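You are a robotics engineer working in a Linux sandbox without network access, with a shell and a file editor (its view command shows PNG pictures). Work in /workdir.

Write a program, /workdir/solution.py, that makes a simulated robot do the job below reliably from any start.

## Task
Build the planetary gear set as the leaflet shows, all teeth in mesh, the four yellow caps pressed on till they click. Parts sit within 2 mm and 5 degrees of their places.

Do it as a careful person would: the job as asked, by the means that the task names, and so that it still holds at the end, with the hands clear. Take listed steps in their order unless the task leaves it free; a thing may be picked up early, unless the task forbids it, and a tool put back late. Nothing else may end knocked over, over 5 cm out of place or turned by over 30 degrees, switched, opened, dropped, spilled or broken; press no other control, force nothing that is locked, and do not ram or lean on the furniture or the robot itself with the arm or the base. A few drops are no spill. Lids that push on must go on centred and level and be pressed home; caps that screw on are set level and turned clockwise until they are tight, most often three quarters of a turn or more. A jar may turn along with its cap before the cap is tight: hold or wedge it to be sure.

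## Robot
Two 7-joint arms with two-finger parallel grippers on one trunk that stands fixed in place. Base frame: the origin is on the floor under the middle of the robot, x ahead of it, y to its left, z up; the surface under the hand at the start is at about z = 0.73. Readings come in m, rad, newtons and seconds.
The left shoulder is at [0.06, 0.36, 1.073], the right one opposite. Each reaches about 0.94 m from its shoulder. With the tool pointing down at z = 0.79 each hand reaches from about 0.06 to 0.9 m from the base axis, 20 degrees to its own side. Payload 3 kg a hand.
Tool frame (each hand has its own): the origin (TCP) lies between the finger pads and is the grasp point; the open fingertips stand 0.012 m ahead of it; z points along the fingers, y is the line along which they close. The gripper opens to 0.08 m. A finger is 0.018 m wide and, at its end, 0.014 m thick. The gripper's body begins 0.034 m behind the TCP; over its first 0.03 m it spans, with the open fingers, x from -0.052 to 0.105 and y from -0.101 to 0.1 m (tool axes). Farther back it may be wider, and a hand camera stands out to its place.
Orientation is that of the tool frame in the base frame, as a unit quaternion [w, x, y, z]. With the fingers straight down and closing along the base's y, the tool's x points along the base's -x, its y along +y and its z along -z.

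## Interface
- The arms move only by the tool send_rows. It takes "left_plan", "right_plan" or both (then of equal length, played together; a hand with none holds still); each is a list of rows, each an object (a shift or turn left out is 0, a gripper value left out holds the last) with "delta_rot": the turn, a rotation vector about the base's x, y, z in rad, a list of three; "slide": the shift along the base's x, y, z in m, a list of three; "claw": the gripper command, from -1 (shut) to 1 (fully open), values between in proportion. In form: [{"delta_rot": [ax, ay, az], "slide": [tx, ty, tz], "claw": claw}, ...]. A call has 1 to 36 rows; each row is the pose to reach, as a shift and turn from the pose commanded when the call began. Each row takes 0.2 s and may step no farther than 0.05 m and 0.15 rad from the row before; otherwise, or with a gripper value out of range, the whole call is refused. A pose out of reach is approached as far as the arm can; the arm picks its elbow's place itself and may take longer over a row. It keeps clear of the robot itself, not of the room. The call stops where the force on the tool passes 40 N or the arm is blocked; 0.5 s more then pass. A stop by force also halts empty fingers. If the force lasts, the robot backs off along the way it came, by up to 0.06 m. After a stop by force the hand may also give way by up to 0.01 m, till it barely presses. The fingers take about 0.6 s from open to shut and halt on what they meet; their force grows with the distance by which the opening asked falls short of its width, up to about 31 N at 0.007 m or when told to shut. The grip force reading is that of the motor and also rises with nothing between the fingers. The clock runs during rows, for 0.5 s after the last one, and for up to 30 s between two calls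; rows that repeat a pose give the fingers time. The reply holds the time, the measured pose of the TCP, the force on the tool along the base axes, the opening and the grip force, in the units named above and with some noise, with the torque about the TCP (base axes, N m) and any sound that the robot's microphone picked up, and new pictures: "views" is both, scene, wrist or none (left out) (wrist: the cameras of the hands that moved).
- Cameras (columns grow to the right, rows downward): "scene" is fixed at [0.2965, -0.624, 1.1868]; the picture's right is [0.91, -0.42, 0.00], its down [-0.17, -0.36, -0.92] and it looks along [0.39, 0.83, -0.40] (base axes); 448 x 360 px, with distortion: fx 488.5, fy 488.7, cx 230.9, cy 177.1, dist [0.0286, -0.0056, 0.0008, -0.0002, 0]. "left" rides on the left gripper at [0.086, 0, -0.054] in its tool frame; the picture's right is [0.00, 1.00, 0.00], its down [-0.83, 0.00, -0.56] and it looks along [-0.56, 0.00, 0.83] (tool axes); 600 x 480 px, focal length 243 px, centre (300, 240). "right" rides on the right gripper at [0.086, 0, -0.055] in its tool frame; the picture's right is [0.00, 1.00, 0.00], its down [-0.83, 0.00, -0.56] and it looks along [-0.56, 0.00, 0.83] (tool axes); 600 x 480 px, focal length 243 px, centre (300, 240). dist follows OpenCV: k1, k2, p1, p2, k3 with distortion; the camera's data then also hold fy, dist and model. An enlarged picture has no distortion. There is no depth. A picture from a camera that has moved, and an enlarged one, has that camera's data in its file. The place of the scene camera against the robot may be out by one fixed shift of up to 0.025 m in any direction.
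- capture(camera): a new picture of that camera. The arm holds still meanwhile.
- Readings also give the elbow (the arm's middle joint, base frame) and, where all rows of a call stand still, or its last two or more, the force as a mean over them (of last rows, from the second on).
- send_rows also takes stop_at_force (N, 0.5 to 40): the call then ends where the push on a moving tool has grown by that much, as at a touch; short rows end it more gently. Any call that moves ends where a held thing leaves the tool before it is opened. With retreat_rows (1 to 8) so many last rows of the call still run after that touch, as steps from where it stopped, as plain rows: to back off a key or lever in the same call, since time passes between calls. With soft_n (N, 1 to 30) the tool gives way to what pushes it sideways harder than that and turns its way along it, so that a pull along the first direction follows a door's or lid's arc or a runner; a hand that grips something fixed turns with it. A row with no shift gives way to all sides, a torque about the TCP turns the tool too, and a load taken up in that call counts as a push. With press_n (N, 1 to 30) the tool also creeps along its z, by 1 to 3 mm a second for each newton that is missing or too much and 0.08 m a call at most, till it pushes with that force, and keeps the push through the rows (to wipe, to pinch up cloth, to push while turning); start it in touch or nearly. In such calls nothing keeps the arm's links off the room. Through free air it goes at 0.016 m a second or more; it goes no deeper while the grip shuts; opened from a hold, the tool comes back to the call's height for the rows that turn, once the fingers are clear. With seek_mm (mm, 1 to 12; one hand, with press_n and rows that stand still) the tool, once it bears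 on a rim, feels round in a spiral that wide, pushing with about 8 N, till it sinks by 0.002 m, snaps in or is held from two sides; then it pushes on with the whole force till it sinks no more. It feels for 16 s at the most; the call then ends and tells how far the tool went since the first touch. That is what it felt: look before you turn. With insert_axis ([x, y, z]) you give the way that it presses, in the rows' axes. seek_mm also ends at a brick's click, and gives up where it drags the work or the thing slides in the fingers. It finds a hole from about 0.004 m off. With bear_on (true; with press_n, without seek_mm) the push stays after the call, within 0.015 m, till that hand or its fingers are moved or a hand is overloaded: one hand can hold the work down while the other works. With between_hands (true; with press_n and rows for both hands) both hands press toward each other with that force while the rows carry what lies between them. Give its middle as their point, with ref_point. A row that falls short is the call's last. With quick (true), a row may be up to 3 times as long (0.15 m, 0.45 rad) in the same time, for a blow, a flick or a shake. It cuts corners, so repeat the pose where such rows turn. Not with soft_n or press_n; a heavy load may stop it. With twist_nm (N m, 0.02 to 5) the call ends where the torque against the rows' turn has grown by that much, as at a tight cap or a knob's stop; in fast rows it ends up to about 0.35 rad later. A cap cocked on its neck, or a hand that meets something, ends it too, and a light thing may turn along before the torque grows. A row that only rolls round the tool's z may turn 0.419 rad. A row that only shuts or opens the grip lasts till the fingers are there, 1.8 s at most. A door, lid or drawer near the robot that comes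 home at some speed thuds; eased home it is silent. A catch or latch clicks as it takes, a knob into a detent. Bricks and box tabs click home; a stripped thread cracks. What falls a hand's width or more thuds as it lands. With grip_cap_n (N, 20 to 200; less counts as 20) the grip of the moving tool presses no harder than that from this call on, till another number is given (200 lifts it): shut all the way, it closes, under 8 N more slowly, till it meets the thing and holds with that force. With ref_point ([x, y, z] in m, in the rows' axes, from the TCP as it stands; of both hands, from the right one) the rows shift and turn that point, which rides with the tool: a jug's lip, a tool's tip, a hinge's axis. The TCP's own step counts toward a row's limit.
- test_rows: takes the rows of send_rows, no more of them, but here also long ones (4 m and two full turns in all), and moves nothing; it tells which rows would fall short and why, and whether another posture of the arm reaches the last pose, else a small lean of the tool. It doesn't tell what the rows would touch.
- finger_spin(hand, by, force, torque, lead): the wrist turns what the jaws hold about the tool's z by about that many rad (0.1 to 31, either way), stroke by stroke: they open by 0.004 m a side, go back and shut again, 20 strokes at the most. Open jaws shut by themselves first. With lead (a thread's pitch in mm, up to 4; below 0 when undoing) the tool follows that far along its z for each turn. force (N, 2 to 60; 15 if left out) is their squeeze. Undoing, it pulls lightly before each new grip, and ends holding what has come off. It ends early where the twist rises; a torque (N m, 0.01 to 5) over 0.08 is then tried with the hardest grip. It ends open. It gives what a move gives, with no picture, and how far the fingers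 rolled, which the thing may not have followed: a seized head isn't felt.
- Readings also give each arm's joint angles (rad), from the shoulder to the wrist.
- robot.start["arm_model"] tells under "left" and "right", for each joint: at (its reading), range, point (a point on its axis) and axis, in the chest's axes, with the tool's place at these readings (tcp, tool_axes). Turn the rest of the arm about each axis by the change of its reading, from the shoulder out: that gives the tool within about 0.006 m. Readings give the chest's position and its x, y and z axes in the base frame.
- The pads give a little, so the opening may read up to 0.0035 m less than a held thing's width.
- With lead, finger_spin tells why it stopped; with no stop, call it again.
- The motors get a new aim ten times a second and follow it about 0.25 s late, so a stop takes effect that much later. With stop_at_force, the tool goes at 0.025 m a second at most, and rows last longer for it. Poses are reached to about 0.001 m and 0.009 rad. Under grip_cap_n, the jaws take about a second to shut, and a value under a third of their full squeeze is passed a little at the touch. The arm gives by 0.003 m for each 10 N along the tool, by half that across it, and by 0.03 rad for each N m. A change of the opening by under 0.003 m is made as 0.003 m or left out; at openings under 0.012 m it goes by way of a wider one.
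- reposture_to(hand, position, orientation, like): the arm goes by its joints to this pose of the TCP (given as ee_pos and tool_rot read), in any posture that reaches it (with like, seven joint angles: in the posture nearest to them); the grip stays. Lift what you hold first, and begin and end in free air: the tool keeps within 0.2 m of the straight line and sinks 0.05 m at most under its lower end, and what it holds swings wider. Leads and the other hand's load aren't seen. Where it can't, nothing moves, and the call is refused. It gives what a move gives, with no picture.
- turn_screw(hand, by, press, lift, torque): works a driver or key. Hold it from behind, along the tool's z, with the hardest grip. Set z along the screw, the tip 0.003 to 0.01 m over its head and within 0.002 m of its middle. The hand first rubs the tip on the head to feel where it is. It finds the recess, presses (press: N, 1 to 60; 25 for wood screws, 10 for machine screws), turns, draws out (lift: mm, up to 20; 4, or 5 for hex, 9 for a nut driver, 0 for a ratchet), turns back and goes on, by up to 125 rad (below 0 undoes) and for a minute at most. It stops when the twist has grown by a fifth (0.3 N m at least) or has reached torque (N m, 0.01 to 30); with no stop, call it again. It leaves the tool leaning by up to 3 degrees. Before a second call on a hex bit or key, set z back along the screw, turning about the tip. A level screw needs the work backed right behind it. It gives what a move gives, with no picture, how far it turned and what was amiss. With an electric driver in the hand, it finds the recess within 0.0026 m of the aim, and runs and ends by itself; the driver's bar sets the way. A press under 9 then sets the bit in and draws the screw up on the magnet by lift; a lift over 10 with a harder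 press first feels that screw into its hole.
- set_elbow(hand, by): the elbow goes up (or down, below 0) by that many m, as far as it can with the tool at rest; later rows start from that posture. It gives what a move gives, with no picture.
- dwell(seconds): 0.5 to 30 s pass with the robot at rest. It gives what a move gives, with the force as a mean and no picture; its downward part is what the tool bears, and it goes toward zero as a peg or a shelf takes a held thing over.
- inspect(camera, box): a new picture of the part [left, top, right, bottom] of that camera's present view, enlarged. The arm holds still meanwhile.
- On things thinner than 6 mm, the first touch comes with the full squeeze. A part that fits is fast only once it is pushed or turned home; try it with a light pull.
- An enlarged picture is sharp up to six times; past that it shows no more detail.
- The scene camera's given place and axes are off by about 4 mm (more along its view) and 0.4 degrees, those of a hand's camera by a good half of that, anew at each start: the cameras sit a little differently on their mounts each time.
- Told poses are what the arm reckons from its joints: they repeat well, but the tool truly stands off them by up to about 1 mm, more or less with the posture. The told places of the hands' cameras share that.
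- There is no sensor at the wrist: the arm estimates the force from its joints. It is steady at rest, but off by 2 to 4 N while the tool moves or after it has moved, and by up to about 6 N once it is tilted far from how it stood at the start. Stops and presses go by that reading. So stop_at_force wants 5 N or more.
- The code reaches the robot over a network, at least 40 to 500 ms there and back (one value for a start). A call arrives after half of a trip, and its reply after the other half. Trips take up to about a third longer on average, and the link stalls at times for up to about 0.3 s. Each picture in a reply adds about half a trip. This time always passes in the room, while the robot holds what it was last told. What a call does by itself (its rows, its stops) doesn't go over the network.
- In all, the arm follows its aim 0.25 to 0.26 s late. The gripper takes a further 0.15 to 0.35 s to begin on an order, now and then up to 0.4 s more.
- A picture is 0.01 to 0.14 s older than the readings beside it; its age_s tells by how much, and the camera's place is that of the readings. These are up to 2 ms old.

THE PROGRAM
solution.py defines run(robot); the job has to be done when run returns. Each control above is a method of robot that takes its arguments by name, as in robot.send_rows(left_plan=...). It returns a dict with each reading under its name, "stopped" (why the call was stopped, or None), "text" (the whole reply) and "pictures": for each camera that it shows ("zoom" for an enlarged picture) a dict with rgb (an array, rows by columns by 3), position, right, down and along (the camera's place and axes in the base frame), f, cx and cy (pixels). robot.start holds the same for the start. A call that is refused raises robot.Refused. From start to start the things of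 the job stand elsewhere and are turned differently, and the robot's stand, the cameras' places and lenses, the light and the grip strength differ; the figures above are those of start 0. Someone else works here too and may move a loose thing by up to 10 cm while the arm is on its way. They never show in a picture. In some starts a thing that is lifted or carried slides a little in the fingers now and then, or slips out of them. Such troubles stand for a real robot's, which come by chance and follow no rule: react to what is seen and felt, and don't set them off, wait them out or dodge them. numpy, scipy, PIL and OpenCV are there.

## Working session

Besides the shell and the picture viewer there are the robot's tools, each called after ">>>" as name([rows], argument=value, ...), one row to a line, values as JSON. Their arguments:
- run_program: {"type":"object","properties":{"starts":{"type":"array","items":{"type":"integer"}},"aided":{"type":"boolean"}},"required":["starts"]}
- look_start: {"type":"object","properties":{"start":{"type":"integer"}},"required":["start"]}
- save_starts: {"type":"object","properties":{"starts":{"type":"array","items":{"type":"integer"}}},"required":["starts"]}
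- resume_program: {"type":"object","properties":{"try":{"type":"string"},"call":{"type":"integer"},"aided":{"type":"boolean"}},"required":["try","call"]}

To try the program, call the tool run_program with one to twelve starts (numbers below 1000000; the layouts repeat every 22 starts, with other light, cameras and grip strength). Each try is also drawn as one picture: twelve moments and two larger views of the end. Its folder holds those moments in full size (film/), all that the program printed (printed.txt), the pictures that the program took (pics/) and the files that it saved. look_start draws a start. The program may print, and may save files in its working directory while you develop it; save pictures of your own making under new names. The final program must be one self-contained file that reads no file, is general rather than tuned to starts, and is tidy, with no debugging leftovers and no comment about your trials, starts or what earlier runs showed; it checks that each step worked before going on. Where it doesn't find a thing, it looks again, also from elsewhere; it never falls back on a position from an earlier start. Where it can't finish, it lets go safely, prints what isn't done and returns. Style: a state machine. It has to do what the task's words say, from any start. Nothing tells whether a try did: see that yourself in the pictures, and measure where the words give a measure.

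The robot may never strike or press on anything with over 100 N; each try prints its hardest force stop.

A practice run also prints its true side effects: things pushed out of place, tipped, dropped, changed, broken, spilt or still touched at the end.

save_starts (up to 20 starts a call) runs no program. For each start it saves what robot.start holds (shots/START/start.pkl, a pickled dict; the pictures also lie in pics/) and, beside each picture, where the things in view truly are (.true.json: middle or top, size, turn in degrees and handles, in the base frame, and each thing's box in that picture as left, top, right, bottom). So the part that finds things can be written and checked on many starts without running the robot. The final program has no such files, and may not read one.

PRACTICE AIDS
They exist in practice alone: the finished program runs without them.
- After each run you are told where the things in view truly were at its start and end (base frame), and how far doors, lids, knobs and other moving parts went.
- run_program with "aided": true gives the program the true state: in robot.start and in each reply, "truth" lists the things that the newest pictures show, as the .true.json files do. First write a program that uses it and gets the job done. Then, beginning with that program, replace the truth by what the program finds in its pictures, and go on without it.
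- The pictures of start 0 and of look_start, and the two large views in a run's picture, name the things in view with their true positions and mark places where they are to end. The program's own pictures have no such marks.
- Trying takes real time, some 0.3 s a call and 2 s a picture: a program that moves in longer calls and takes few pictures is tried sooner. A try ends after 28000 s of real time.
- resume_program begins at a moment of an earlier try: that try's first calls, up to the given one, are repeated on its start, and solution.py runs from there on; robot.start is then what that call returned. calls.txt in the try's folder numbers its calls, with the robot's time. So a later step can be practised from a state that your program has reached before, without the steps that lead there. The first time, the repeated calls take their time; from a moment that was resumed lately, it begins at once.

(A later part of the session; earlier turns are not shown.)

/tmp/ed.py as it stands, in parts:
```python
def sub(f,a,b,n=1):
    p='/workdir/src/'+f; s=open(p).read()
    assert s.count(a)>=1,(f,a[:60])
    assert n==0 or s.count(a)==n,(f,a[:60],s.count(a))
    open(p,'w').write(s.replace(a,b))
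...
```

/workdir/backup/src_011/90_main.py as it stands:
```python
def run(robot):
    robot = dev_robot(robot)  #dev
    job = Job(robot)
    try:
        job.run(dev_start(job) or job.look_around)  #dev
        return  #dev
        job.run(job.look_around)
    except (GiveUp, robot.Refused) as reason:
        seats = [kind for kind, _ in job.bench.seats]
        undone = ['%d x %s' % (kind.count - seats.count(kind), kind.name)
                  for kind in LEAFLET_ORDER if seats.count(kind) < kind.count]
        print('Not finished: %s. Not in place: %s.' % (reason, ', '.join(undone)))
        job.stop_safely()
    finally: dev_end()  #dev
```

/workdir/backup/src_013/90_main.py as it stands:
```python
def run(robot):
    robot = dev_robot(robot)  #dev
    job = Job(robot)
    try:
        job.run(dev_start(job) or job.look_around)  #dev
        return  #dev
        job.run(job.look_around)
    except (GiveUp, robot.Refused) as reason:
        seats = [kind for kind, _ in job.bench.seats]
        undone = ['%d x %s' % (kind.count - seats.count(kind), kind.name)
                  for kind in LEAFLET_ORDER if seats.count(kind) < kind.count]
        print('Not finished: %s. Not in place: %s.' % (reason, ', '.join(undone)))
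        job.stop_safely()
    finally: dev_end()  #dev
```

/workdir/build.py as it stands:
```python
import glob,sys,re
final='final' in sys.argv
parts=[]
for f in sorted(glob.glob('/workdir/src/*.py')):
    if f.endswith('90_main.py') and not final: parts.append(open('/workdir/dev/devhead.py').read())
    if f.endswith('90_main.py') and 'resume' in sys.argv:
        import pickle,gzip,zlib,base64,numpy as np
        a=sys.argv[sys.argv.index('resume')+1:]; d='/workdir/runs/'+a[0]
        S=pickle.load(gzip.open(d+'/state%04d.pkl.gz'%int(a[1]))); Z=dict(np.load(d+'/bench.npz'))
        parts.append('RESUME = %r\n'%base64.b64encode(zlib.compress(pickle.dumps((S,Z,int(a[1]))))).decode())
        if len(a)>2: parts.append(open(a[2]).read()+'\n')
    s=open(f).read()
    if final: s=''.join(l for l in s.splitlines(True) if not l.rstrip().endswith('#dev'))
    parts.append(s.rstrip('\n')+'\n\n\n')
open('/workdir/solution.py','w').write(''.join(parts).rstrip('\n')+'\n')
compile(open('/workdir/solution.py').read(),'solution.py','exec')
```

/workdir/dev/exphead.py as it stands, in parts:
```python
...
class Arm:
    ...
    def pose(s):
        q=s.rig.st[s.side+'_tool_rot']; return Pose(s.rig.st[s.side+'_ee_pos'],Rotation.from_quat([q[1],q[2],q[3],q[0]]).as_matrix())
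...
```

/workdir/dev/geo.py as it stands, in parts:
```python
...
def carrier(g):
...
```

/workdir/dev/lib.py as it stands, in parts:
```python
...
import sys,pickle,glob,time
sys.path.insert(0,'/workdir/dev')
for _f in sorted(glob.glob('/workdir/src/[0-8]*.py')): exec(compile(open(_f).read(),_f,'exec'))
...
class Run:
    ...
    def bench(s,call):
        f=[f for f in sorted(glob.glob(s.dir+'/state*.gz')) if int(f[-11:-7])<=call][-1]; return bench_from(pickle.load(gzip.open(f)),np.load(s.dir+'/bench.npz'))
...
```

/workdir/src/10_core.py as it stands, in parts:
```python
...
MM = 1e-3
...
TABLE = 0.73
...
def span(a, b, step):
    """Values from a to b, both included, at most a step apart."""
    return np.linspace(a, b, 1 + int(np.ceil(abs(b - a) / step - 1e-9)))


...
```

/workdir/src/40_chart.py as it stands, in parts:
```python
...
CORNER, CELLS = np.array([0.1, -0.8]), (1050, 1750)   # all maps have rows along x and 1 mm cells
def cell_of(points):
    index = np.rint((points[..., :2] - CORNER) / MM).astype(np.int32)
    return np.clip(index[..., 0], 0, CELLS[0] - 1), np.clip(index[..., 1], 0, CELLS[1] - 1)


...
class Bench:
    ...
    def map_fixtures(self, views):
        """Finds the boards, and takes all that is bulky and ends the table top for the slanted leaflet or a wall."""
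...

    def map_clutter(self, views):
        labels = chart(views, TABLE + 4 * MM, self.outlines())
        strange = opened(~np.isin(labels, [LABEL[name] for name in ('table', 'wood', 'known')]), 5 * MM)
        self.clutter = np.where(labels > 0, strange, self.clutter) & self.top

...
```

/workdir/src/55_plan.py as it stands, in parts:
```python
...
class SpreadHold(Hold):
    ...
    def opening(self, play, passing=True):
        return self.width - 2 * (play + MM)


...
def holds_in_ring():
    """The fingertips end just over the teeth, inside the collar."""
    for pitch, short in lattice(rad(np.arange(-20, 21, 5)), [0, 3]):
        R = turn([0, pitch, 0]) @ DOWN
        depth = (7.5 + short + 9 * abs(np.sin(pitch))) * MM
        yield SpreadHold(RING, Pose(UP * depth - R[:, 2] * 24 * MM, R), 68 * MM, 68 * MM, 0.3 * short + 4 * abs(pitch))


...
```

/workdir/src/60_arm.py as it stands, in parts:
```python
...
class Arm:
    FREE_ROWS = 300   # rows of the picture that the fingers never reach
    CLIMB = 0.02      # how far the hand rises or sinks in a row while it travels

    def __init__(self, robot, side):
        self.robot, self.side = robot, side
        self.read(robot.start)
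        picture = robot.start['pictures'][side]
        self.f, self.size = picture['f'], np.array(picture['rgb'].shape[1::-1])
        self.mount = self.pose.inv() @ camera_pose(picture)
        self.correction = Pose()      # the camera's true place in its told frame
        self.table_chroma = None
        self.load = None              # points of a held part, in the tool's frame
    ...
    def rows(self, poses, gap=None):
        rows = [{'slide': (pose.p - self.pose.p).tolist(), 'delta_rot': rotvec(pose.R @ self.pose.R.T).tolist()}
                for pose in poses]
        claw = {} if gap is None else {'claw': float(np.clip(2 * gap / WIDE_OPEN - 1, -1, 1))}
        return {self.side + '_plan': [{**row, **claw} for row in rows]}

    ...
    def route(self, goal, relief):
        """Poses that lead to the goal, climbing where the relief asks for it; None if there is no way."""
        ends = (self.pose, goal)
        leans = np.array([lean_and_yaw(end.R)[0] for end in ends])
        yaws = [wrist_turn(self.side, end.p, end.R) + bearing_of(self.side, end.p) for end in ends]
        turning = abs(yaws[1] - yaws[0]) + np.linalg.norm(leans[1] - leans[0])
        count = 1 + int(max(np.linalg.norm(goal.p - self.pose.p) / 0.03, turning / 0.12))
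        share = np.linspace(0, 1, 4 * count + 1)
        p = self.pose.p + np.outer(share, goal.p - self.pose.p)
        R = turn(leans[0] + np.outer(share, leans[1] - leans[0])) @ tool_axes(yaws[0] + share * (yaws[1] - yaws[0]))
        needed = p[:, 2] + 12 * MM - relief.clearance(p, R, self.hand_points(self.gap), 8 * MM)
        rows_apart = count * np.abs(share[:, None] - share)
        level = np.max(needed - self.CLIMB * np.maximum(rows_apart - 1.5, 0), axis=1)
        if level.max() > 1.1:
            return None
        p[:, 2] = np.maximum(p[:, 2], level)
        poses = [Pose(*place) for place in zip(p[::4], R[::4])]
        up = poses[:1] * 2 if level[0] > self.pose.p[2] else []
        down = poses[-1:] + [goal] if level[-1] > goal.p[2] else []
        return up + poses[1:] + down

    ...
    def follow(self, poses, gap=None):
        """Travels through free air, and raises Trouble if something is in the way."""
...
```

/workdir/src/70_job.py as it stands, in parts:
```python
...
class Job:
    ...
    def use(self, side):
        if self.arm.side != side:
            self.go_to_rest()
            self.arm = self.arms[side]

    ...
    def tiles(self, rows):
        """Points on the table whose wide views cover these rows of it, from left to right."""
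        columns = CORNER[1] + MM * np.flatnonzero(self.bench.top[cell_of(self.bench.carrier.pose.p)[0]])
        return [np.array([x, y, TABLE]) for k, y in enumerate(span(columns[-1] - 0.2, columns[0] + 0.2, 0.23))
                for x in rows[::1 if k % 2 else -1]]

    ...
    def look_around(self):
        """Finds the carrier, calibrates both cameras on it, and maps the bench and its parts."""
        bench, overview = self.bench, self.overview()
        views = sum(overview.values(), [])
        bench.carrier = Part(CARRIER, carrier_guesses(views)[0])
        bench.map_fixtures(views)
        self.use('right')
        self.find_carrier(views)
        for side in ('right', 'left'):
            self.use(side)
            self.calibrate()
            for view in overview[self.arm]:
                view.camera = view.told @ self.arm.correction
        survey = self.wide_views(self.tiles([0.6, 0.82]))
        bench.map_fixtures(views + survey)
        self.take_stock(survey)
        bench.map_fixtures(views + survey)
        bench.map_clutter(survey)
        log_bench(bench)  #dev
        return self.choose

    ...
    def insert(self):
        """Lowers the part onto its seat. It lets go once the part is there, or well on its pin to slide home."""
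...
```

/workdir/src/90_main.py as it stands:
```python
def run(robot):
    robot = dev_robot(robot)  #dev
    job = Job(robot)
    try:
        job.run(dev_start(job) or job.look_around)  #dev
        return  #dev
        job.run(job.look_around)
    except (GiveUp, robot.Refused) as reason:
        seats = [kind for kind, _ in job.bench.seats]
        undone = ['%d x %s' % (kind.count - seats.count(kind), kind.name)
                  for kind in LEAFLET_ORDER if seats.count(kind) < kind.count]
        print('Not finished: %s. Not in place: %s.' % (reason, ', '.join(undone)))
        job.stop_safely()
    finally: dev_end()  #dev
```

```bash
cd /workdir; sed -n 118,235p runs/014_start26/log.txt | cut -c1-190
```

```text
 #139 l t195 p [725.2  79.9 777.6] e [0.7 0.8 0.3] 0.4 F [0.4, -1.8, 0.0] gap 30.8/0N el 6/249 j 0.4,0.9,0.0   
 #140 l t198 p [724.6  80.1 851.3] e [-0.6  0.2  0.7] 0.0 F [-1.2, -1.7, -0.9] gap 30.8/0N el 6/257 j 0.4,0.8,0.0   
== check thrust ring None call 140 t 197.9 rt 242
   v41 carrier q 0.72 n 739 at [724.9  78.9 770. ] tilt 0.0 carrier moved [0.06 0.08 0.11] 0.02
   v41 thrust ring q 0.74 n 71 at [725.   78.7 763.8] tilt 0.8 seat off [ 0.12 -0.19 -0.24] height 0.11
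PRINT The thrust ring is in place.
== choose thrust ring None call 141 t 197.9 rt 246
 #143 l t202 p [843.5 260.2 796.3] e [ 0.  -0.7 -0.9] 0.6 F [0.0, 0.3, -1.1] gap 30.8/0N el -18/300 j 0.2,1.0,-0.1   
   plan left cost 3.8 direct False tilt 26 pitch 40 held [17.3   0.   26.54] lean 14 roll -0 twist 7 gap 42.2
== take sun gear None call 143 t 202.4 rt 251
 #144 l t203 p [843.6 260.4 796.5] e [0.1 0.2 0.2] 0.6 F [0.7, 0.1, -0.4] gap 41.8/0N el -19/299 j 0.2,1.0,-0.1   
   v42 sun gear q 0.62 n 279 at [839.7 261.  751.6] tilt 26.2 pregrasp shift [0.25 0.09 0.01]
 #146 l t204 p [843.9 261.8 788. ] e [0.2 0.8 0.8] 0.1 F [0.4, -0.8, 0.7] gap 41.8/0N el -19/300 j 0.2,1.0,-0.1   
 #147 l t206 p [843.8 260.9 766.7] e [ 0.1 -0.1 -0.5] 0.2 F [-0.8, 0.7, 0.8] gap 41.8/0N el -19/299 j 0.2,1.1,-0.1 stop_at_force  
 #148 l t208 p [843.5 260.7 766.8] e [-0.3 -0.2  0.1] 0.6 F [0.1, 0.7, 0.5] gap 21.1/38N el -19/298 j 0.2,1.1,-0.1   
 #149 l t209 p [843.4 260.1 787. ] e [-0.1 -0.6  0.2] 0.0 F [-0.2, -0.4, -3.2] gap 21.1/38N el -22/295 j 0.3,1.0,-0.2   
   v43 sun gear q 0.55 n 195 at [839.8 259.8 771.5] tilt 28.6 held moved [-0.72 -0.11  0.17] 2.4
== set_down sun gear None call 150 t 209.4 rt 261
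 #152 l t215 p [450.7  41.7 779.2] e [0.2 0.8 0.3] 0.3 F [-0.1, -1.0, -1.4] gap 21.1/38N el 140/384 j -0.3,0.7,0.8   
   v44 sun gear q 0.57 n 193 at [450.8  41.9 763. ] tilt 13.1 held moved [-0.94  0.08 -0.14] 0.3
   park tilt 13 rise 0.0 above 14.8
 #154 l t217 p [450.8  41.4 764.3] e [-0.4 -0.4  0.4] 0.1 F [-1.4, -0.7, 1.9] gap 21.1/38N el 141/381 j -0.3,0.8,0.8 stop_at_force  
 #155 l t219 p [450.8  41.4 764.3] e [0. 0. 0.] 0.1 F [-1.4, -1.0, 1.2] gap 44.2/0N el 141/381 j -0.3,0.8,0.8   
 #156 l t220 p [450.8  41.  803.7] e [ 0.  -0.4 -0.6] 0.1 F [-0.5, -0.8, 0.5] gap 44.2/0N el 139/390 j -0.4,0.7,0.9   
== locate sun gear None call 156 t 220.2 rt 274
   elbow raised, now 41
 #159 l t225 p [469.3  -6.1 849.1] e [ 0.4  0.7 -0.1] 0.2 F [-0.1, 0.9, -1.6] gap 44.2/0N el -13/224 j 0.8,0.4,-0.1   
   examine [450.42  41.47 748.6 ] sun gear [(0.65, 0, np.float64(0.0))]
   v45 sun gear q 0.65 n 281 at [451.   40.1 745.5] tilt 0.1 examine hover 0.0 support 1.08
== choose sun gear None call 160 t 224.8 rt 281
 #162 l t234 p [450.6  40.1 789. ] e [-0.3  0.1  0.2] 0.3 F [-1.0, 0.5, 0.1] gap 44.2/0N el -26/210 j 0.9,0.4,-0.2   
   plan left cost 0.0 direct True tilt 0 pitch 0 held [ 0.    0.   28.75] lean -0 roll 0 twist 0 gap 29.0
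== take sun gear None call 162 t 233.9 rt 295
 #163 l t235 p [450.6  40.  789.1] e [ 0.  -0.1  0.1] 0.1 F [-0.9, 0.4, 0.0] gap 29.2/0N el -26/210 j 0.9,0.4,-0.2   
   v46 sun gear q 0.63 n 330 at [450.8  40.1 745.6] tilt 0.0 pregrasp shift [-0.14  0.03  0.08]
 #165 l t236 p [450.8  39.9 778.1] e [ 0.  -0.2 -0.8] 0.3 F [-0.2, -0.5, 0.5] gap 29.2/0N el -27/205 j 0.9,0.5,-0.2   
 #166 l t238 p [450.7  40.2 759.5] e [-0.1  0.1  0.6] 0.4 F [0.0, -0.1, 0.0] gap 29.2/0N el -28/195 j 0.9,0.5,-0.1 stop_at_force  
 #167 l t240 p [450.7  40.2 759.4] e [ 0.   0.  -0.1] 0.0 F [0.0, -0.1, -0.1] gap 21.5/38N el -28/195 j 0.9,0.5,-0.1   
 #168 l t241 p [450.4  40.  779. ] e [-0.3 -0.2 -0.4] 0.0 F [-0.2, -0.9, -1.3] gap 0.0/29N el -32/201 j 0.9,0.5,-0.2  STOP row 3 (left hand): the held thing left the tool; the commanded pose
PRINT Trouble: the sun gear has left the fingers
== recover sun gear None call 168 t 241.1 rt 303
 #169 l t243 p [450.3  39.9 818.5] e [ 0.1  0.1 -0.5] 0.0 F [0.7, 0.4, -2.1] gap 0.0/28N el -28/221 j 0.9,0.4,-0.2   
== locate sun gear None call 169 t 242.7 rt 304
 #171 l t244 p [489.9   7.6 849.4] e [-0.6  0.4  0.2] 0.1 F [-1.5, -1.7, -0.8] gap 0.0/29N el -27/217 j 0.9,0.4,-0.2   
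   examine [450.52  39.93 745.5 ] sun gear [(0.62, 0, np.float64(0.4))]
   v47 sun gear q 0.62 n 278 at [451.5  40.3 746. ] tilt 0.2 examine hover 0.4 support 1.03
== choose sun gear None call 172 t 244.2 rt 307
 #174 l t252 p [451.3  39.9 791. ] e [-0.2 -0.3  0.3] 0.2 F [0.4, -0.5, -0.5] gap 0.0/29N el -15/219 j 0.8,0.4,-0.1   
   plan left cost 0.1 direct True tilt 0 pitch 0 held [ 0.    0.   30.25] lean -0 roll 0 twist -30 gap 29.0
== take sun gear None call 174 t 252.5 rt 320
 #175 l t254 p [451.5  40.3 791. ] e [0.2 0.4 0. ] 0.0 F [0.4, -0.4, -0.5] gap 29.0/0N el -15/219 j 0.8,0.4,-0.1   
   v48 sun gear q 0.67 n 330 at [451.2  40.6 745.7] tilt 0.1 pregrasp shift [-0.35  0.3  -0.33]
 #177 l t255 p [451.5  40.3 780.1] e [ 0.3 -0.2 -0.3] 0.1 F [-1.7, -0.6, -0.3] gap 29.0/0N el -16/214 j 0.8,0.5,-0.1   
 #178 l t257 p [451.   40.7 760.4] e [-0.2  0.2 -0. ] 0.3 F [-2.1, 0.3, 0.2] gap 29.0/0N el -15/206 j 0.8,0.5,-0.1 stop_at_force  
 #179 l t258 p [450.9  40.7 760.2] e [-0.1  0.  -0.2] 0.0 F [-2.3, 0.1, 0.2] gap 21.5/38N el -15/206 j 0.8,0.5,-0.1   
 #180 l t260 p [450.4  41.  779.9] e [-0.5  0.3 -0.3] 0.1 F [-0.7, -0.4, -5.0] gap 21.5/38N el -14/215 j 0.8,0.5,-0.1   
   v49 sun gear q 0.67 n 261 at [450.2  40.8 765.7] tilt 0.1 held moved [-0.49 -0.25  0.22] 0.1
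== carry sun gear None call 181 t 259.5 rt 329
 #183 l t262 p [652.   68.  844.5] e [-73.1 -11.3  -0.4] 3.3 F [-1.5, -0.9, -1.1] gap 0.0/30N el -23/227 j 0.6,0.6,-0.2  STOP row 8 (left hand): the held thing left the tool; the commanded p
PRINT Trouble: stopped in row 8 (left hand): the held thing left the tool; the commanded pose is now the measured one
== recover sun gear None call 183 t 262.0 rt 333
 #184 l t264 p [651.8  68.  884. ] e [-0.3 -0.1 -0.5] 0.0 F [-1.5, -0.3, -1.4] gap 0.0/29N el -22/235 j 0.6,0.6,-0.2   
== locate sun gear None call 184 t 263.6 rt 334
 #186 l t265 p [681.   24.6 865.2] e [ 0.4 -0.1 -0. ] 0.3 F [-0.6, 0.0, 0.0] gap 0.0/29N el -21/213 j 0.6,0.7,-0.2   
   examine [651.83  67.62 745.5 ] sun gear [(0.17, 101, np.float64(-21.3)), (0.28, 74, np.float64(4.1)), (0.26, 76, np.float64(14.8)), (0.27, 76, np.float64(21.0))]
   v50 sun gear q 0.28 n 268 at [653.3  87.6 763.4] tilt 73.9 examine hover 0.4 support 0.46
== search sun gear None call 187 t 264.8 rt 340
 #189 l t270 p [675.2  54.2 927.9] e [-0.6  0.3  0.5] 0.3 F [-0.4, 0.8, -2.0] gap 0.0/29N el -29/217 j 0.7,0.7,-0.2   
 #192 l t273 p [606.2  -4.2 850. ] e [0.5 0.2 0.8] 0.3 F [0.5, 0.3, -1.1] gap 0.0/30N el -32/196 j 0.8,0.6,-0.2   
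   examine [562.67  24.22 744.86] sun gear [(0.7, 110, np.float64(-0.0))]
   v52 sun gear q 0.70 n 234 at [563.8  25.7 745.6] tilt 110.2 examine hover -0.0 support 1.16
== choose sun gear None call 193 t 272.6 rt 349
 #195 l t279 p [553.6  15.3 780.4] e [ 0.7  0.1 -0.2] 0.1 F [0.7, -1.3, -1.6] gap 0.0/29N el -157/69 j 1.6,1.0,-0.9   
   plan left cost 4.9 direct False tilt 110 pitch 75 held [-24.49   0.    16.76] lean 35 roll 0 twist 79 gap 42.2
== take sun gear None call 195 t 279.3 rt 357
 #196 l t281 p [553.6  15.3 780.4] e [0. 0. 0.] 0.0 F [0.8, -1.2, -1.5] gap 42.2/0N el -157/69 j 1.6,1.0,-0.9   
   v53 sun gear q 0.65 n 335 at [563.7  25.4 745.6] tilt 110.1 pregrasp shift [-0.04 -0.22 -0.06]
 #198 l t282 p [552.5  16.  770.2] e [-0.3  1.  -0.3] 0.1 F [0.2, 0.6, -0.3] gap 42.2/0N el -157/67 j 1.6,1.0,-0.8   
 #199 l t284 p [553.   14.9 751. ] e [ 0.2 -0.1  0.5] 0.4 F [0.6, 0.5, -1.2] gap 42.2/0N el -156/62 j 1.5,1.0,-0.8 stop_at_force  
 #200 l t286 p [553.   14.9 751. ] e [0. 0. 0.] 0.0 F [0.6, 0.3, -1.0] gap 21.1/38N el -155/63 j 1.5,1.0,-0.8   
 #201 l t287 p [552.7  15.  770.6] e [-0.3  0.1 -0.4] 0.0 F [0.9, 0.4, -5.6] gap 21.1/38N el -156/67 j 1.6,1.0,-0.8   
   v54 sun gear q 0.63 n 257 at [563.8  25.3 765. ] tilt 110.0 held moved [-0.12 -0.08 -0.6 ] 1.0
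== set_down sun gear None call 202 t 286.7 rt 368
   elbow raised, now -80
 #205 l t294 p [464.   33.4 779.4] e [ 0.3  0.2 -0.4] 0.4 F [1.6, -0.8, -2.6] gap 21.1/38N el -18/143 j 1.1,0.6,-0.2   
 #206 l t295 p [448.2  36.4 782.3] e [-0.  -0.   0.8] 0.4 F [2.5, -0.9, -4.0] gap 21.1/38N el -9/145 j 1.1,0.6,-0.1   
   v55 sun gear q 0.68 n 258 at [450.2  39.6 766.3] tilt 24.5 held moved [-0.07  0.01 -0.15] 0.1
   park tilt 25 rise 0.0 above 15.9
 #208 l t298 p [448.3  36.3 767.3] e [-0.1  0.4  0.7] 0.5 F [0.4, 0.2, -0.3] gap 21.1/37N el -10/139 j 1.1,0.7,-0.1 stop_at_force  
 #209 l t299 p [448.1  36.2 765.9] e [-0.2 -0.1 -1.4] 0.0 F [1.2, -0.1, -1.3] gap 44.2/0N el -9/138 j 1.1,0.7,-0.1   
 #210 l t300 p [448.1  36.1 806.6] e [ 0.  -0.1  0.7] 0.0 F [0.8, 0.0, -2.7] gap 44.2/0N el -9/156 j 1.1,0.6,-0.1   
== locate sun gear None call 210 t 300.5 rt 389
 #212 l t304 p [467.9  -8.9 849.3] e [-0.5 -0.6  0.1] 0.2 F [0.1, 0.2, -2.1] gap 44.2/0N el 4/236 j 0.7,0.4,0.0   
   examine [450.11  39.98 751.13] sun gear [(0.67, 0, np.float64(-0.1))]
   v56 sun gear q 0.67 n 279 at [448.2  37.5 745.4] tilt 0.1 examine hover -0.1 support 1.12
== choose sun gear None call 213 t 304.3 rt 394
 #215 l t314 p [448.7  37.6 790. ] e [ 0.5  0.2 -0.1] 0.5 F [-0.1, -0.7, 1.0] gap 44.2/0N el -21/214 j 0.8,0.4,-0.1   
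   plan left cost 0.1 direct True tilt 0 pitch 0 held [ 0.    0.   30.25] lean -0 roll 0 twist 30 gap 29.0
== take sun gear None call 215 t 313.6 rt 410
 #216 l t315 p [448.7  37.7 789.9] e [ 0.   0.1 -0.1] 0.4 F [0.2, -0.5, 0.8] gap 29.2/0N el -20/214 j 0.8,0.4,-0.1   
   v57 sun gear q 0.68 n 329 at [448.2  37.3 746. ] tilt 0.0 pregrasp shift [-0.04 -0.16  0.57]
 #218 l t316 p [448.7  37.3 780.5] e [ 0.5  0.  -0.2] 0.3 F [0.1, 0.2, 0.5] gap 29.2/0N el -21/210 j 0.8,0.5,-0.1   
 #219 l t318 p [447.8  37.8 760.8] e [-0.4  0.5  0.1] 0.3 F [-1.0, -0.2, -0.6] gap 29.2/0N el -22/200 j 0.8,0.5,-0.1 stop_at_force  
 #220 l t319 p [447.8  37.8 760.9] e [0.  0.  0.1] 0.0 F [-1.1, -0.2, -0.5] gap 21.2/38N el -22/200 j 0.8,0.5,-0.1   
 #221 l t320 p [447.9  37.5 780.4] e [ 0.1 -0.3 -0.5] 0.1 F [-0.5, 0.5, -2.8] gap 21.2/38N el -22/208 j 0.8,0.5,-0.1   
   v58 sun gear q 0.70 n 266 at [448.5  37.  764.8] tilt 0.1 held moved [ 0.35 -0.1  -0.47] 0.1
== carry sun gear None call 222 t 320.4 rt 420
 #224 l t324 p [724.8  79.5 846. ] e [ 0.1 -0.2  0.1] 0.3 F [-0.2, 0.2, -0.9] gap 21.2/38N el -4/246 j 0.4,0.8,-0.0   
== line_up sun gear None call 224 t 323.8 rt 425
   v59 sun gear q 0.63 n 267 at [725.4  78.6 830.6] tilt 0.3 held moved [ 0.03  0.1  -0.06] 0.3
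   v59 carrier q 0.69 n 716 at [725.1  78.6 770. ] tilt 0.0 carrier moved [ 0.16 -0.25 -0.05] -0.04
   off [0.39 0.02 1.14] askew 1.1 phase -0
== insert sun gear None call 225 t 323.8 rt 427
 #226 l t329 p [724.6  80.  797.1] e [-0.2  0.5  0.2] 0.5 F [-1.0, 0.1, -0.3] gap 21.2/38N el -2/242 j 0.4,0.9,-0.0 stop_at_force  
   above seat 0.2 [-0.17  0.57  0.15]
 #227 l t330 p [724.8  80.1 797.2] e [0.2 0.1 0.1] 0.2 F [-1.3, 0.3, -0.3] gap 27.2/0N el -2/242 j 0.4,0.9,-0.0   
 #228 l t333 p [724.3  79.9 866.1] e [-0.5 -0.2 -0.1] 0.0 F [-1.3, -1.4, -0.9] gap 27.2/0N el -5/246 j 0.4,0.8,-0.0   
== check sun gear None call 228 t 332.6 rt 439
```

```bash
cd /workdir; cat dev/ed.py; cat > /tmp/e.py <<'E'
import sys; sys.path.insert(0,'/workdir/dev')
from ed import *
sub('55_plan.py',"return self.width - 2 * (play + MM)","return self.width - 2 * (play + 2 * MM)")
sub('55_plan.py',"68 * MM, 68 * MM,","70 * MM, 70 * MM,")
sub('60_arm.py',"""        rows_apart = count""","""        needed[np.logical_and.accumulate(needed > self.CEILING)] = self.pose.p[2]   # no wall is where the hand is
        rows_apart = count""")
sub('60_arm.py',"if level.max() > 1.1:","if level.max() > self.CEILING:")
sub('60_arm.py',"""while it travels
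""","""while it travels
    CEILING = 1.1     # and the highest that it goes
""")
sub('40_chart.py',"""    def map_clutter(self, views):""","""    def sides(self, margin):
        \"\"\"The least and the greatest y that keep this far from the table's sides.\"\"\"
        columns = CORNER[1] + MM * np.flatnonzero(self.top[cell_of(self.carrier.pose.p)[0]])
        return columns[0] + margin, columns[-1] - margin

    def map_clutter(self, views):""")
sub('70_job.py',"""        columns = CORNER[1] + MM * np.flatnonzero(self.bench.top[cell_of(self.bench.carrier.pose.p)[0]])
        return [np.array([x, y, TABLE]) for k, y in enumerate(span(columns[-1] - 0.2, columns[0] + 0.2, 0.23))
                for x in rows[::1 if k % 2 else -1]]""","""        columns = span(*self.bench.sides(0.2), 0.23)[::-1]
        return [np.array([x, y, TABLE]) for k, y in enumerate(columns) for x in rows[::1 if k % 2 else -1]]""")
sub('70_job.py',"""        bench.map_fixtures(views)
        self.use('right')""","""        bench.map_fixtures(views)
        for arm in self.arms.values():
            arm.rest.p[1] = np.clip(arm.rest.p[1], *bench.sides(0.15))
            arm.follow([arm.rest])
        self.use('right')""")
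E
python3 /tmp/e.py; cat src/20_shape.py src/25_parts.py src/27_kinds.py | head -330
```

```text
def sub(f,a,b,n=1):
    p='/workdir/src/'+f; s=open(p).read()
    assert s.count(a)>=1,(f,a[:60])
    assert n==0 or s.count(a)==n,(f,a[:60],s.count(a))
    open(p,'w').write(s.replace(a,b))
def between(f,a,b,new):
    p='/workdir/src/'+f; s=open(p).read()
    i=s.index(a); j=s.index(b,i+1) if b else len(s)
    open(p,'w').write(s[:i]+new+s[j:])
# ---------------------------------------------------------------- shapes of the parts

class Shape:
    """Edges and solid of a part. It is built in mm, z along its axis from its foot, and kept in m."""

    SPACING = 1.6

    def __init__(self):
        self.edge = np.zeros((0, 4, 3))   # point, tangent and the normals of the two faces that meet
        self.fine = np.zeros(0, bool)     # edges that depend on the turn about the axis
        self.tubes = np.zeros((0, 6))     # the solid: x, y, z0, z1, inner and outer radius
        self.walls = np.zeros((0, 5))     # round walls that give an outline: x, y, z0, z1, radius
        self.flats = np.zeros((0, 3))     # points on faces that belong to no tube

    def add_edges(self, points, tangents, n1, n2, fine):
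        rows = np.stack(np.broadcast_arrays(np.asarray(points) * MM, unit(tangents), unit(n1), unit(n2)), axis=1)
        self.edge = np.concatenate([self.edge, rows])
        self.fine = np.concatenate([self.fine, np.full(len(rows), fine)])

    def line(self, a, b, n1, n2, count=None):
        a, b = np.array(a, float), np.array(b, float)
        count = count or max(1, round(np.linalg.norm(b - a) / self.SPACING))
        self.add_edges(a + np.outer((np.arange(count) + 0.5) / count, b - a), b - a, n1, n2, True)

    def lathe(self, profile, at=(0, 0), count=40, arc=(0, 2 * np.pi), fine=False):
        """A circle for each inner corner of a (radius, z) profile that has the solid to its left."""
        profile = np.array(profile, float)
        step = unit(np.diff(profile, axis=0))
        angle = arc[0] + (np.arange(count) + 0.5) / count * (arc[1] - arc[0])
        out = np.column_stack([np.cos(angle), np.sin(angle), 0 * angle])
        for (r, z), a, b in zip(profile[1:-1], step[:-1], step[1:]):
            self.add_edges(out * r + [at[0], at[1], z], np.cross(UP, out),
                           out * a[1] - UP * a[0], out * b[1] - UP * b[0], fine)

    def tube(self, z0, z1, inner, outer, at=(0, 0), wall=True):
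        self.tubes = np.vstack([self.tubes, np.array([*at, z0, z1, inner, outer]) * MM])
        if wall:
            self.walls = np.vstack([self.walls, np.array([*at, z0, z1, outer]) * MM])

    def teeth(self, count, root, tip, z0, z1, widths, roof):
        """Teeth with roof-shaped ends; widths are the half widths at the root, the middle and the tip."""
        radii = (root, (root + tip) / 2, tip)
        for angle in np.arange(count) * 2 * np.pi / count:
            e, s = heading(angle), heading(angle + np.pi / 2)
            out = e * np.sign(tip - root)
            for side in (s, -s):
                flank = [e * r + side * w for r, w in zip(radii, widths)]
                for a, b in zip(flank[:-1], flank[1:]):
                    self.line(a + UP * (z1 - roof), b + UP * (z1 - roof), side, side + UP, 1)
                self.line(flank[2] + UP * (z0 + roof), flank[2] + UP * (z1 - roof), out, side + 0.6 * out, 3)
            self.line(e * root + UP * z1, e * tip + UP * z1, UP + s, UP - s, 2)
            middle = e * (0.6 * root + 0.4 * tip)
            self.tube(z0 + roof / 2, z1 - roof / 2, 0, 1.25 * widths[0], middle[:2], wall=False)

    def join(self, other, at, fine):
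        """Adds another shape at an offset (in m), with or without its fine edges."""
        edge = other.edge[fine | ~other.fine]
        edge[:, 0] += at
        self.edge = np.concatenate([self.edge, edge])
        self.fine = np.concatenate([self.fine, np.zeros(len(edge), bool)])
        self.tubes = np.vstack([self.tubes, other.tubes + [*at, at[2], 0, 0]])
        self.walls = np.vstack([self.walls, other.walls + [*at, at[2], 0]])

    def surface(self):
        """Points about a millimetre apart all over the solid."""
        points = [self.flats]
        for x, y, z0, z1, inner, outer in self.tubes:
            ends = [(r, z) for r in span(inner, outer, MM) for z in (z0, z1)]
            for r, z in ends + [(outer, z) for z in span(z0, z1, MM)]:
                angle = np.linspace(0, 2 * np.pi, 4 + int(2 * np.pi * r / MM))
                points.append(np.column_stack([x + r * np.cos(angle), y + r * np.sin(angle), z + 0 * angle]))
        return np.concatenate(points)

    def hides(self, points, eye):
        """Which of the points are hidden from the eye by the solid; all in the shape's frame."""
        x, y, z0, z1, inner, outer = self.tubes.T
        margin = 0.25 * MM
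        ray = eye - points
        dz = np.where(np.abs(ray[:, 2:]) < 1e-9, 1e-9, ray[:, 2:])
        ta, tb = (z0 + margin - points[:, 2:]) / dz, (z1 - margin - points[:, 2:]) / dz
        lo, hi = np.maximum(np.minimum(ta, tb), 0), np.minimum(np.maximum(ta, tb), 1)
        ox, oy = points[:, :1] - x, points[:, 1:2] - y
        a = ray[:, :1] ** 2 + ray[:, 1:2] ** 2 + 1e-12
        b, c = ox * ray[:, :1] + oy * ray[:, 1:2], ox ** 2 + oy ** 2

        def radius2(t):
            return (a * t + 2 * b) * t + c

        near = radius2(np.minimum(np.maximum(-b / a, lo), hi))
        far = np.maximum(radius2(lo), radius2(hi))
        return ((lo < hi) & (near < (outer - margin) ** 2) & (far > (inner + margin) ** 2)).any(axis=1)

    def seen_edges(self, eye, fine=True, every=1):
        """Points and tangents of the edges and outlines that show from the eye (the shape's frame)."""
        edge = (self.edge if fine else self.edge[~self.fine])[::every]
        ray = unit(eye - edge[:, 0])
        facing = np.einsum('nkj,nj->nk', edge[:, 2:], ray).max(axis=1) > 0.05
        points, tangents = [edge[facing, 0]], [edge[facing, 1]]
        for x, y, z0, z1, r in self.walls:
            distance = np.hypot(eye[0] - x, eye[1] - y)
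            if distance > 1.05 * r:
                count = max(1, round((z1 - z0) / (0.6 * every * self.SPACING * MM)))
                z = z0 + (np.arange(count) + 0.5) / count * (z1 - z0)
                for side in (-1, 1):
                    angle = np.arctan2(eye[1] - y, eye[0] - x) + side * np.arccos(r / distance)
                    points.append(np.outer(z, UP) + heading(angle) * r + [x, y, 0])
                    tangents.append(np.tile(UP, (count, 1)))
        points, tangents = np.concatenate(points), np.concatenate(tangents)
        keep = ~self.hides(points, eye) & (np.abs(np.sum(tangents * unit(eye - points), axis=1)) < 0.96)
        return points[keep], tangents[keep]


def bored_profile(outside, bore, bevel):
    """A closed profile: the outside from foot to top, then down a bevelled bore."""
    height = outside[-1][1]
    inside = [(bore + bevel, height), (bore, height - bevel), (bore, bevel), (bore + bevel, 0)]
    return inside[-1:] + outside + inside + outside[:1]


def disc_profile(radius, z0, z1, bevel=0.42):
    return [(radius - bevel, z0), (radius, z0 + bevel), (radius, z1 - bevel), (radius - bevel, z1)]


def hub_profile(radius, z0, z1, bevel=0.42):
    return [(radius, z0), (radius, z1 - bevel), (radius - bevel, z1)]


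def thrust_shape():
    s = Shape()
    s.lathe(bored_profile(disc_profile(13, 0, 4), 6.15, 0.65))
    s.tube(0, 4, 6.15, 13)
    return s


def bearing_shape():
    s = Shape()
    s.lathe(bored_profile(disc_profile(15.95, 0, 10), 6.15, 0.65))
    s.lathe([(15, 10), (13.45, 10), (13.05, 9.6), (8.95, 9.6), (8.55, 10), (7, 10)])
    s.lathe([(7, 0), (8.55, 0), (8.95, 0.4), (13.05, 0.4), (13.45, 0), (15, 0)])
    s.tube(0, 10, 6.15, 15.95)
    return s


def sun_shape():
    s = Shape()
    s.lathe(bored_profile(disc_profile(13.75, 0, 14) + hub_profile(11, 14, 31), 6.15, 0.65))
    s.tube(0, 14, 6.15, 13.75, wall=False)
    s.tube(13.4, 31, 6.15, 11)
    s.teeth(16, 13.75, 17.6, 0, 14, (1.6, 1.3, 0.55), 1.9)
    return s


def bush_shape():
    s = Shape()
    s.lathe(bored_profile(disc_profile(9.52, 0, 4.1) + hub_profile(6.22, 4.1, 18.55), 4.12, 0.45), count=30)
    s.tube(0, 4.1, 4.12, 9.52)
    s.tube(3.5, 18.55, 4.12, 6.22)
    return s


def planet_shape():
    s = Shape()
    s.lathe(bored_profile(disc_profile(11.75, 0, 14), 6.3, 0.8))
    s.tube(0, 14, 6.3, 11.75, wall=False)
    s.teeth(14, 11.75, 15.6, 0, 14, (1.5, 1.35, 0.55), 1.8)
    return s


def ring_shape():
    s = Shape()
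    s.lathe([(46.7, 0), (52, 0), (52, 16.7), (52, 29.4), (51.65, 29.75), (48.5, 29.75), (48.15, 29.4),
             (48.15, 16.3), (46.7, 16.3), (46.7, 0)], count=90)
    s.tube(0, 16.3, 46.7, 52)
    s.tube(15.7, 29.75, 48.15, 52)
    s.teeth(44, 46.7, 42.5, 0, 18, (1.8, 1.2, 0.7), 1.7)
    return s


def plate_shape():
    s = Shape()
    s.lathe([(16.5, 0), (16.5, 15), (11.9, 15), (11.3, 14.4), (11.3, 0), (16.5, 0)])
    s.tube(0, 15, 11.3, 16.5)
    for angle in np.arange(4) * np.pi / 2:
        e, side = heading(angle), heading(angle + np.pi / 2)
        s.lathe([(8.5, 4.8), (4.35, 4.8), (4.35, 0), (8.5, 0)], 30 * e[:2], 16, fine=True)
        s.lathe([(0, 0), (8.5, 0), (8.5, 4.8), (0, 4.8)], 30 * e[:2], 14,
                (angle - np.pi / 2, angle + np.pi / 2), fine=True)
        s.tube(0, 4.8, 4.35, 8.5, 30 * e[:2], wall=False)
        s.tube(0, 4.8, 0, 8.5, 19 * e[:2], wall=False)
        for n in (side, -side):
            s.line(14 * e + 8.5 * n + 4.8 * UP, 30 * e + 8.5 * n + 4.8 * UP, UP, n)
            s.line(14 * e + 8.5 * n, 30 * e + 8.5 * n, -UP, n)
    return s


def cap_shape():
    s = Shape()
    s.lathe([(4.12, 8), (4.12, 0.63), (4.75, 0), (7.15, 0), (7.5, 0.35), (7.5, 8.25), (7.5, 11), (6.3, 13), (0, 13)],
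            count=30)
    s.tube(0, 11, 4.12, 7.5)
    s.tube(8, 13, 0, 6.3, wall=False)
    return s


def carrier_shape():
    s = Shape()
    s.lathe([(54.85, 24), (54.85, 31.5), (54.35, 32), (0, 32)], count=100)
    s.tube(24, 32, 0, 54.85)
    pins = [((0, 0), 6, 80, 1.5, 2.25)] + [(30 * heading(k * np.pi / 2)[:2], 3.95, 63, 1, 1.5) for k in range(4)]
    for k, (at, r, top, inset, drop) in enumerate(pins):
        s.lathe([(9, 32), (r, 32), (r, top - drop), (r - inset, top), (0, top)], at, 20, fine=k > 0)
        s.tube(31.4, top - drop, 0, r, at)
        s.tube(top - drop - 1, top, 0, r - inset, at, wall=False)
    corners = np.array([(74.7, 64.7, 15.4), (-74.7, 64.7, 15.4), (-74.7, -64.7, 15.4), (74.7, -64.7, 15.4)])
    for a, b in zip(corners, np.roll(corners, -1, axis=0)):
        s.line(a, b, UP, np.cross(b - a, UP), 30)
    s.flats = lattice(span(-75, 75, 1), span(-65, 65, 1), [15.4]) * MM
    return s


class Band:
    """A stretch of a part's wall that the pads can hold: its radius and its ends, given in mm."""

    def __init__(self, radius, low, high, cost=0.0):
        self.radius, self.low, self.high, self.cost = radius * MM, low * MM, high * MM, cost


class Kind:
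    """What is known of one sort of part. Lengths are given in mm and kept in m."""

    def __init__(self, name, shape, colour, radius, height, seat=0, entry=0, bands=(), count=1, period=0.0, phases=1,
                 two_sided=False, max_tilt=180, clarity=0.6):
        self.name, self.shape, self.colour, self.bands, self.count = name, shape, colour, bands, count
        self.radius, self.height = radius * MM, height * MM
        self.seat = seat * MM             # height of its foot over the table when it is in place
        self.entry = entry * MM           # height of the top of what it is threaded on
        self.period = period              # turn about the axis after which it looks the same; 0: any
        self.phases = phases              # how many turns within a period a search tries
        self.two_sided = two_sided        # either end may be up
        self.max_tilt = rad(90 if two_sided else max_tilt)
        self.clarity = clarity            # the support that its edges get in a plain picture
        self.size = np.hypot(self.radius, self.height / 2)
        self.surface = shape.surface()
        self.outline = self.surface[ConvexHull(self.surface).vertices]

    def middle(self, pose):
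        return pose.p + pose.axis * self.height / 2

    def with_middle(self, point, R):
        return Pose(point - R[:, 2] * self.height / 2, R)

    def end_for_end(self, pose):
        return self.with_middle(self.middle(pose), pose.R * [1, -1, -1])

    def righted(self, pose):
        """The same placement, described with the axis upward where either end will do."""
        return self.end_for_end(pose) if self.two_sided and pose.axis[2] < 0 else pose


CARRIER = Kind('carrier', carrier_shape(), 'blue', 55, 80, period=np.pi)
THRUST = Kind('thrust ring', thrust_shape(), 'brass', 13, 4, 32, 80, [Band(13, 0, 4)], two_sided=True,
              clarity=0.72)
SUN = Kind('sun gear', sun_shape(), 'grey', 17.6, 31, 36, 80, [Band(11, 14, 30.5), Band(17.6, 0, 14, cost=1)],
           period=np.pi / 8)
BUSH = Kind('bush', bush_shape(), 'copper', 9.52, 18.55, 32, 63, [Band(6.22, 4.1, 18.1), Band(9.52, 0, 4.1, cost=2)],
            count=4)
PLANET = Kind('planet gear', planet_shape(), 'grey', 15.6, 14, 36, 63, [Band(15.6, 1.5, 12.5)], count=4,
              period=np.pi / 7, phases=4, two_sided=True)
RING = Kind('ring gear', ring_shape(), 'grey', 52, 29.75, 32, 63, period=np.pi / 22, max_tilt=30, clarity=0.56)
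PLATE = Kind('carrier plate', plate_shape(), 'red', 38.5, 15, 50, 67, [Band(16.5, 4.8, 15)],
             period=np.pi / 2, phases=12, max_tilt=35)
CAP = Kind('cap', cap_shape(), 'yellow', 7.5, 13, 55.5, 63, [Band(7.5, 0.4, 11)], count=4, clarity=0.72)
BEARING = Kind('pilot bearing', bearing_shape(), 'grey', 16, 10, 67, 80, [Band(15.95, 0.4, 9.6)], two_sided=True,
               clarity=0.68)
THRUST_STAND = 8 * MM   # height of the stand on which the thrust ring may wait
LEAFLET_ORDER = (THRUST, SUN, BUSH, PLANET, RING, PLATE, CAP, BEARING)


def seat_place(kind, pin):
    """Where a part's foot belongs in the carrier's frame: on one of the four pins, or in the middle for None."""
    return UP * kind.seat + (0 if pin is None else 30 * MM * heading(pin * np.pi / 2))


def assembly(seats):
    """The carrier and its seated parts as one thing. The ring gear has play, so it only counts as a solid."""
    whole = copy.copy(CARRIER)
    whole.shape = copy.copy(CARRIER.shape)
    for kind, pin in seats:
        shape = kind.shape
        if kind is RING:
            shape = Shape()
            shape.tube(0, 17, 43, 53, wall=False)
            shape.tube(16, 30.5, 47, 53, wall=False)
        whole.shape.join(shape, seat_place(kind, pin), fine=kind is PLATE)
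    return whole


class Part:
    def __init__(self, kind, pose):
        self.kind, self.pose = kind, kind.righted(pose)

    @property
    def middle(self):
        return self.kind.middle(self.pose)

    @property
    def outline(self):
        return self.pose(self.kind.outline)

    def agrees_with(self, other, within):
        return (self.kind is other.kind and np.linalg.norm(self.middle - other.middle) < within
                and abs(self.pose.axis @ other.pose.axis) > np.cos(rad(10)))

    def hides(self, points, view):
        return self.kind.shape.hides(self.pose.local(points), self.pose.local(view.camera.p))
```

```bash
cd /workdir; python3 build.py; python3 -c "import solution"
```

```text
(no output)
```

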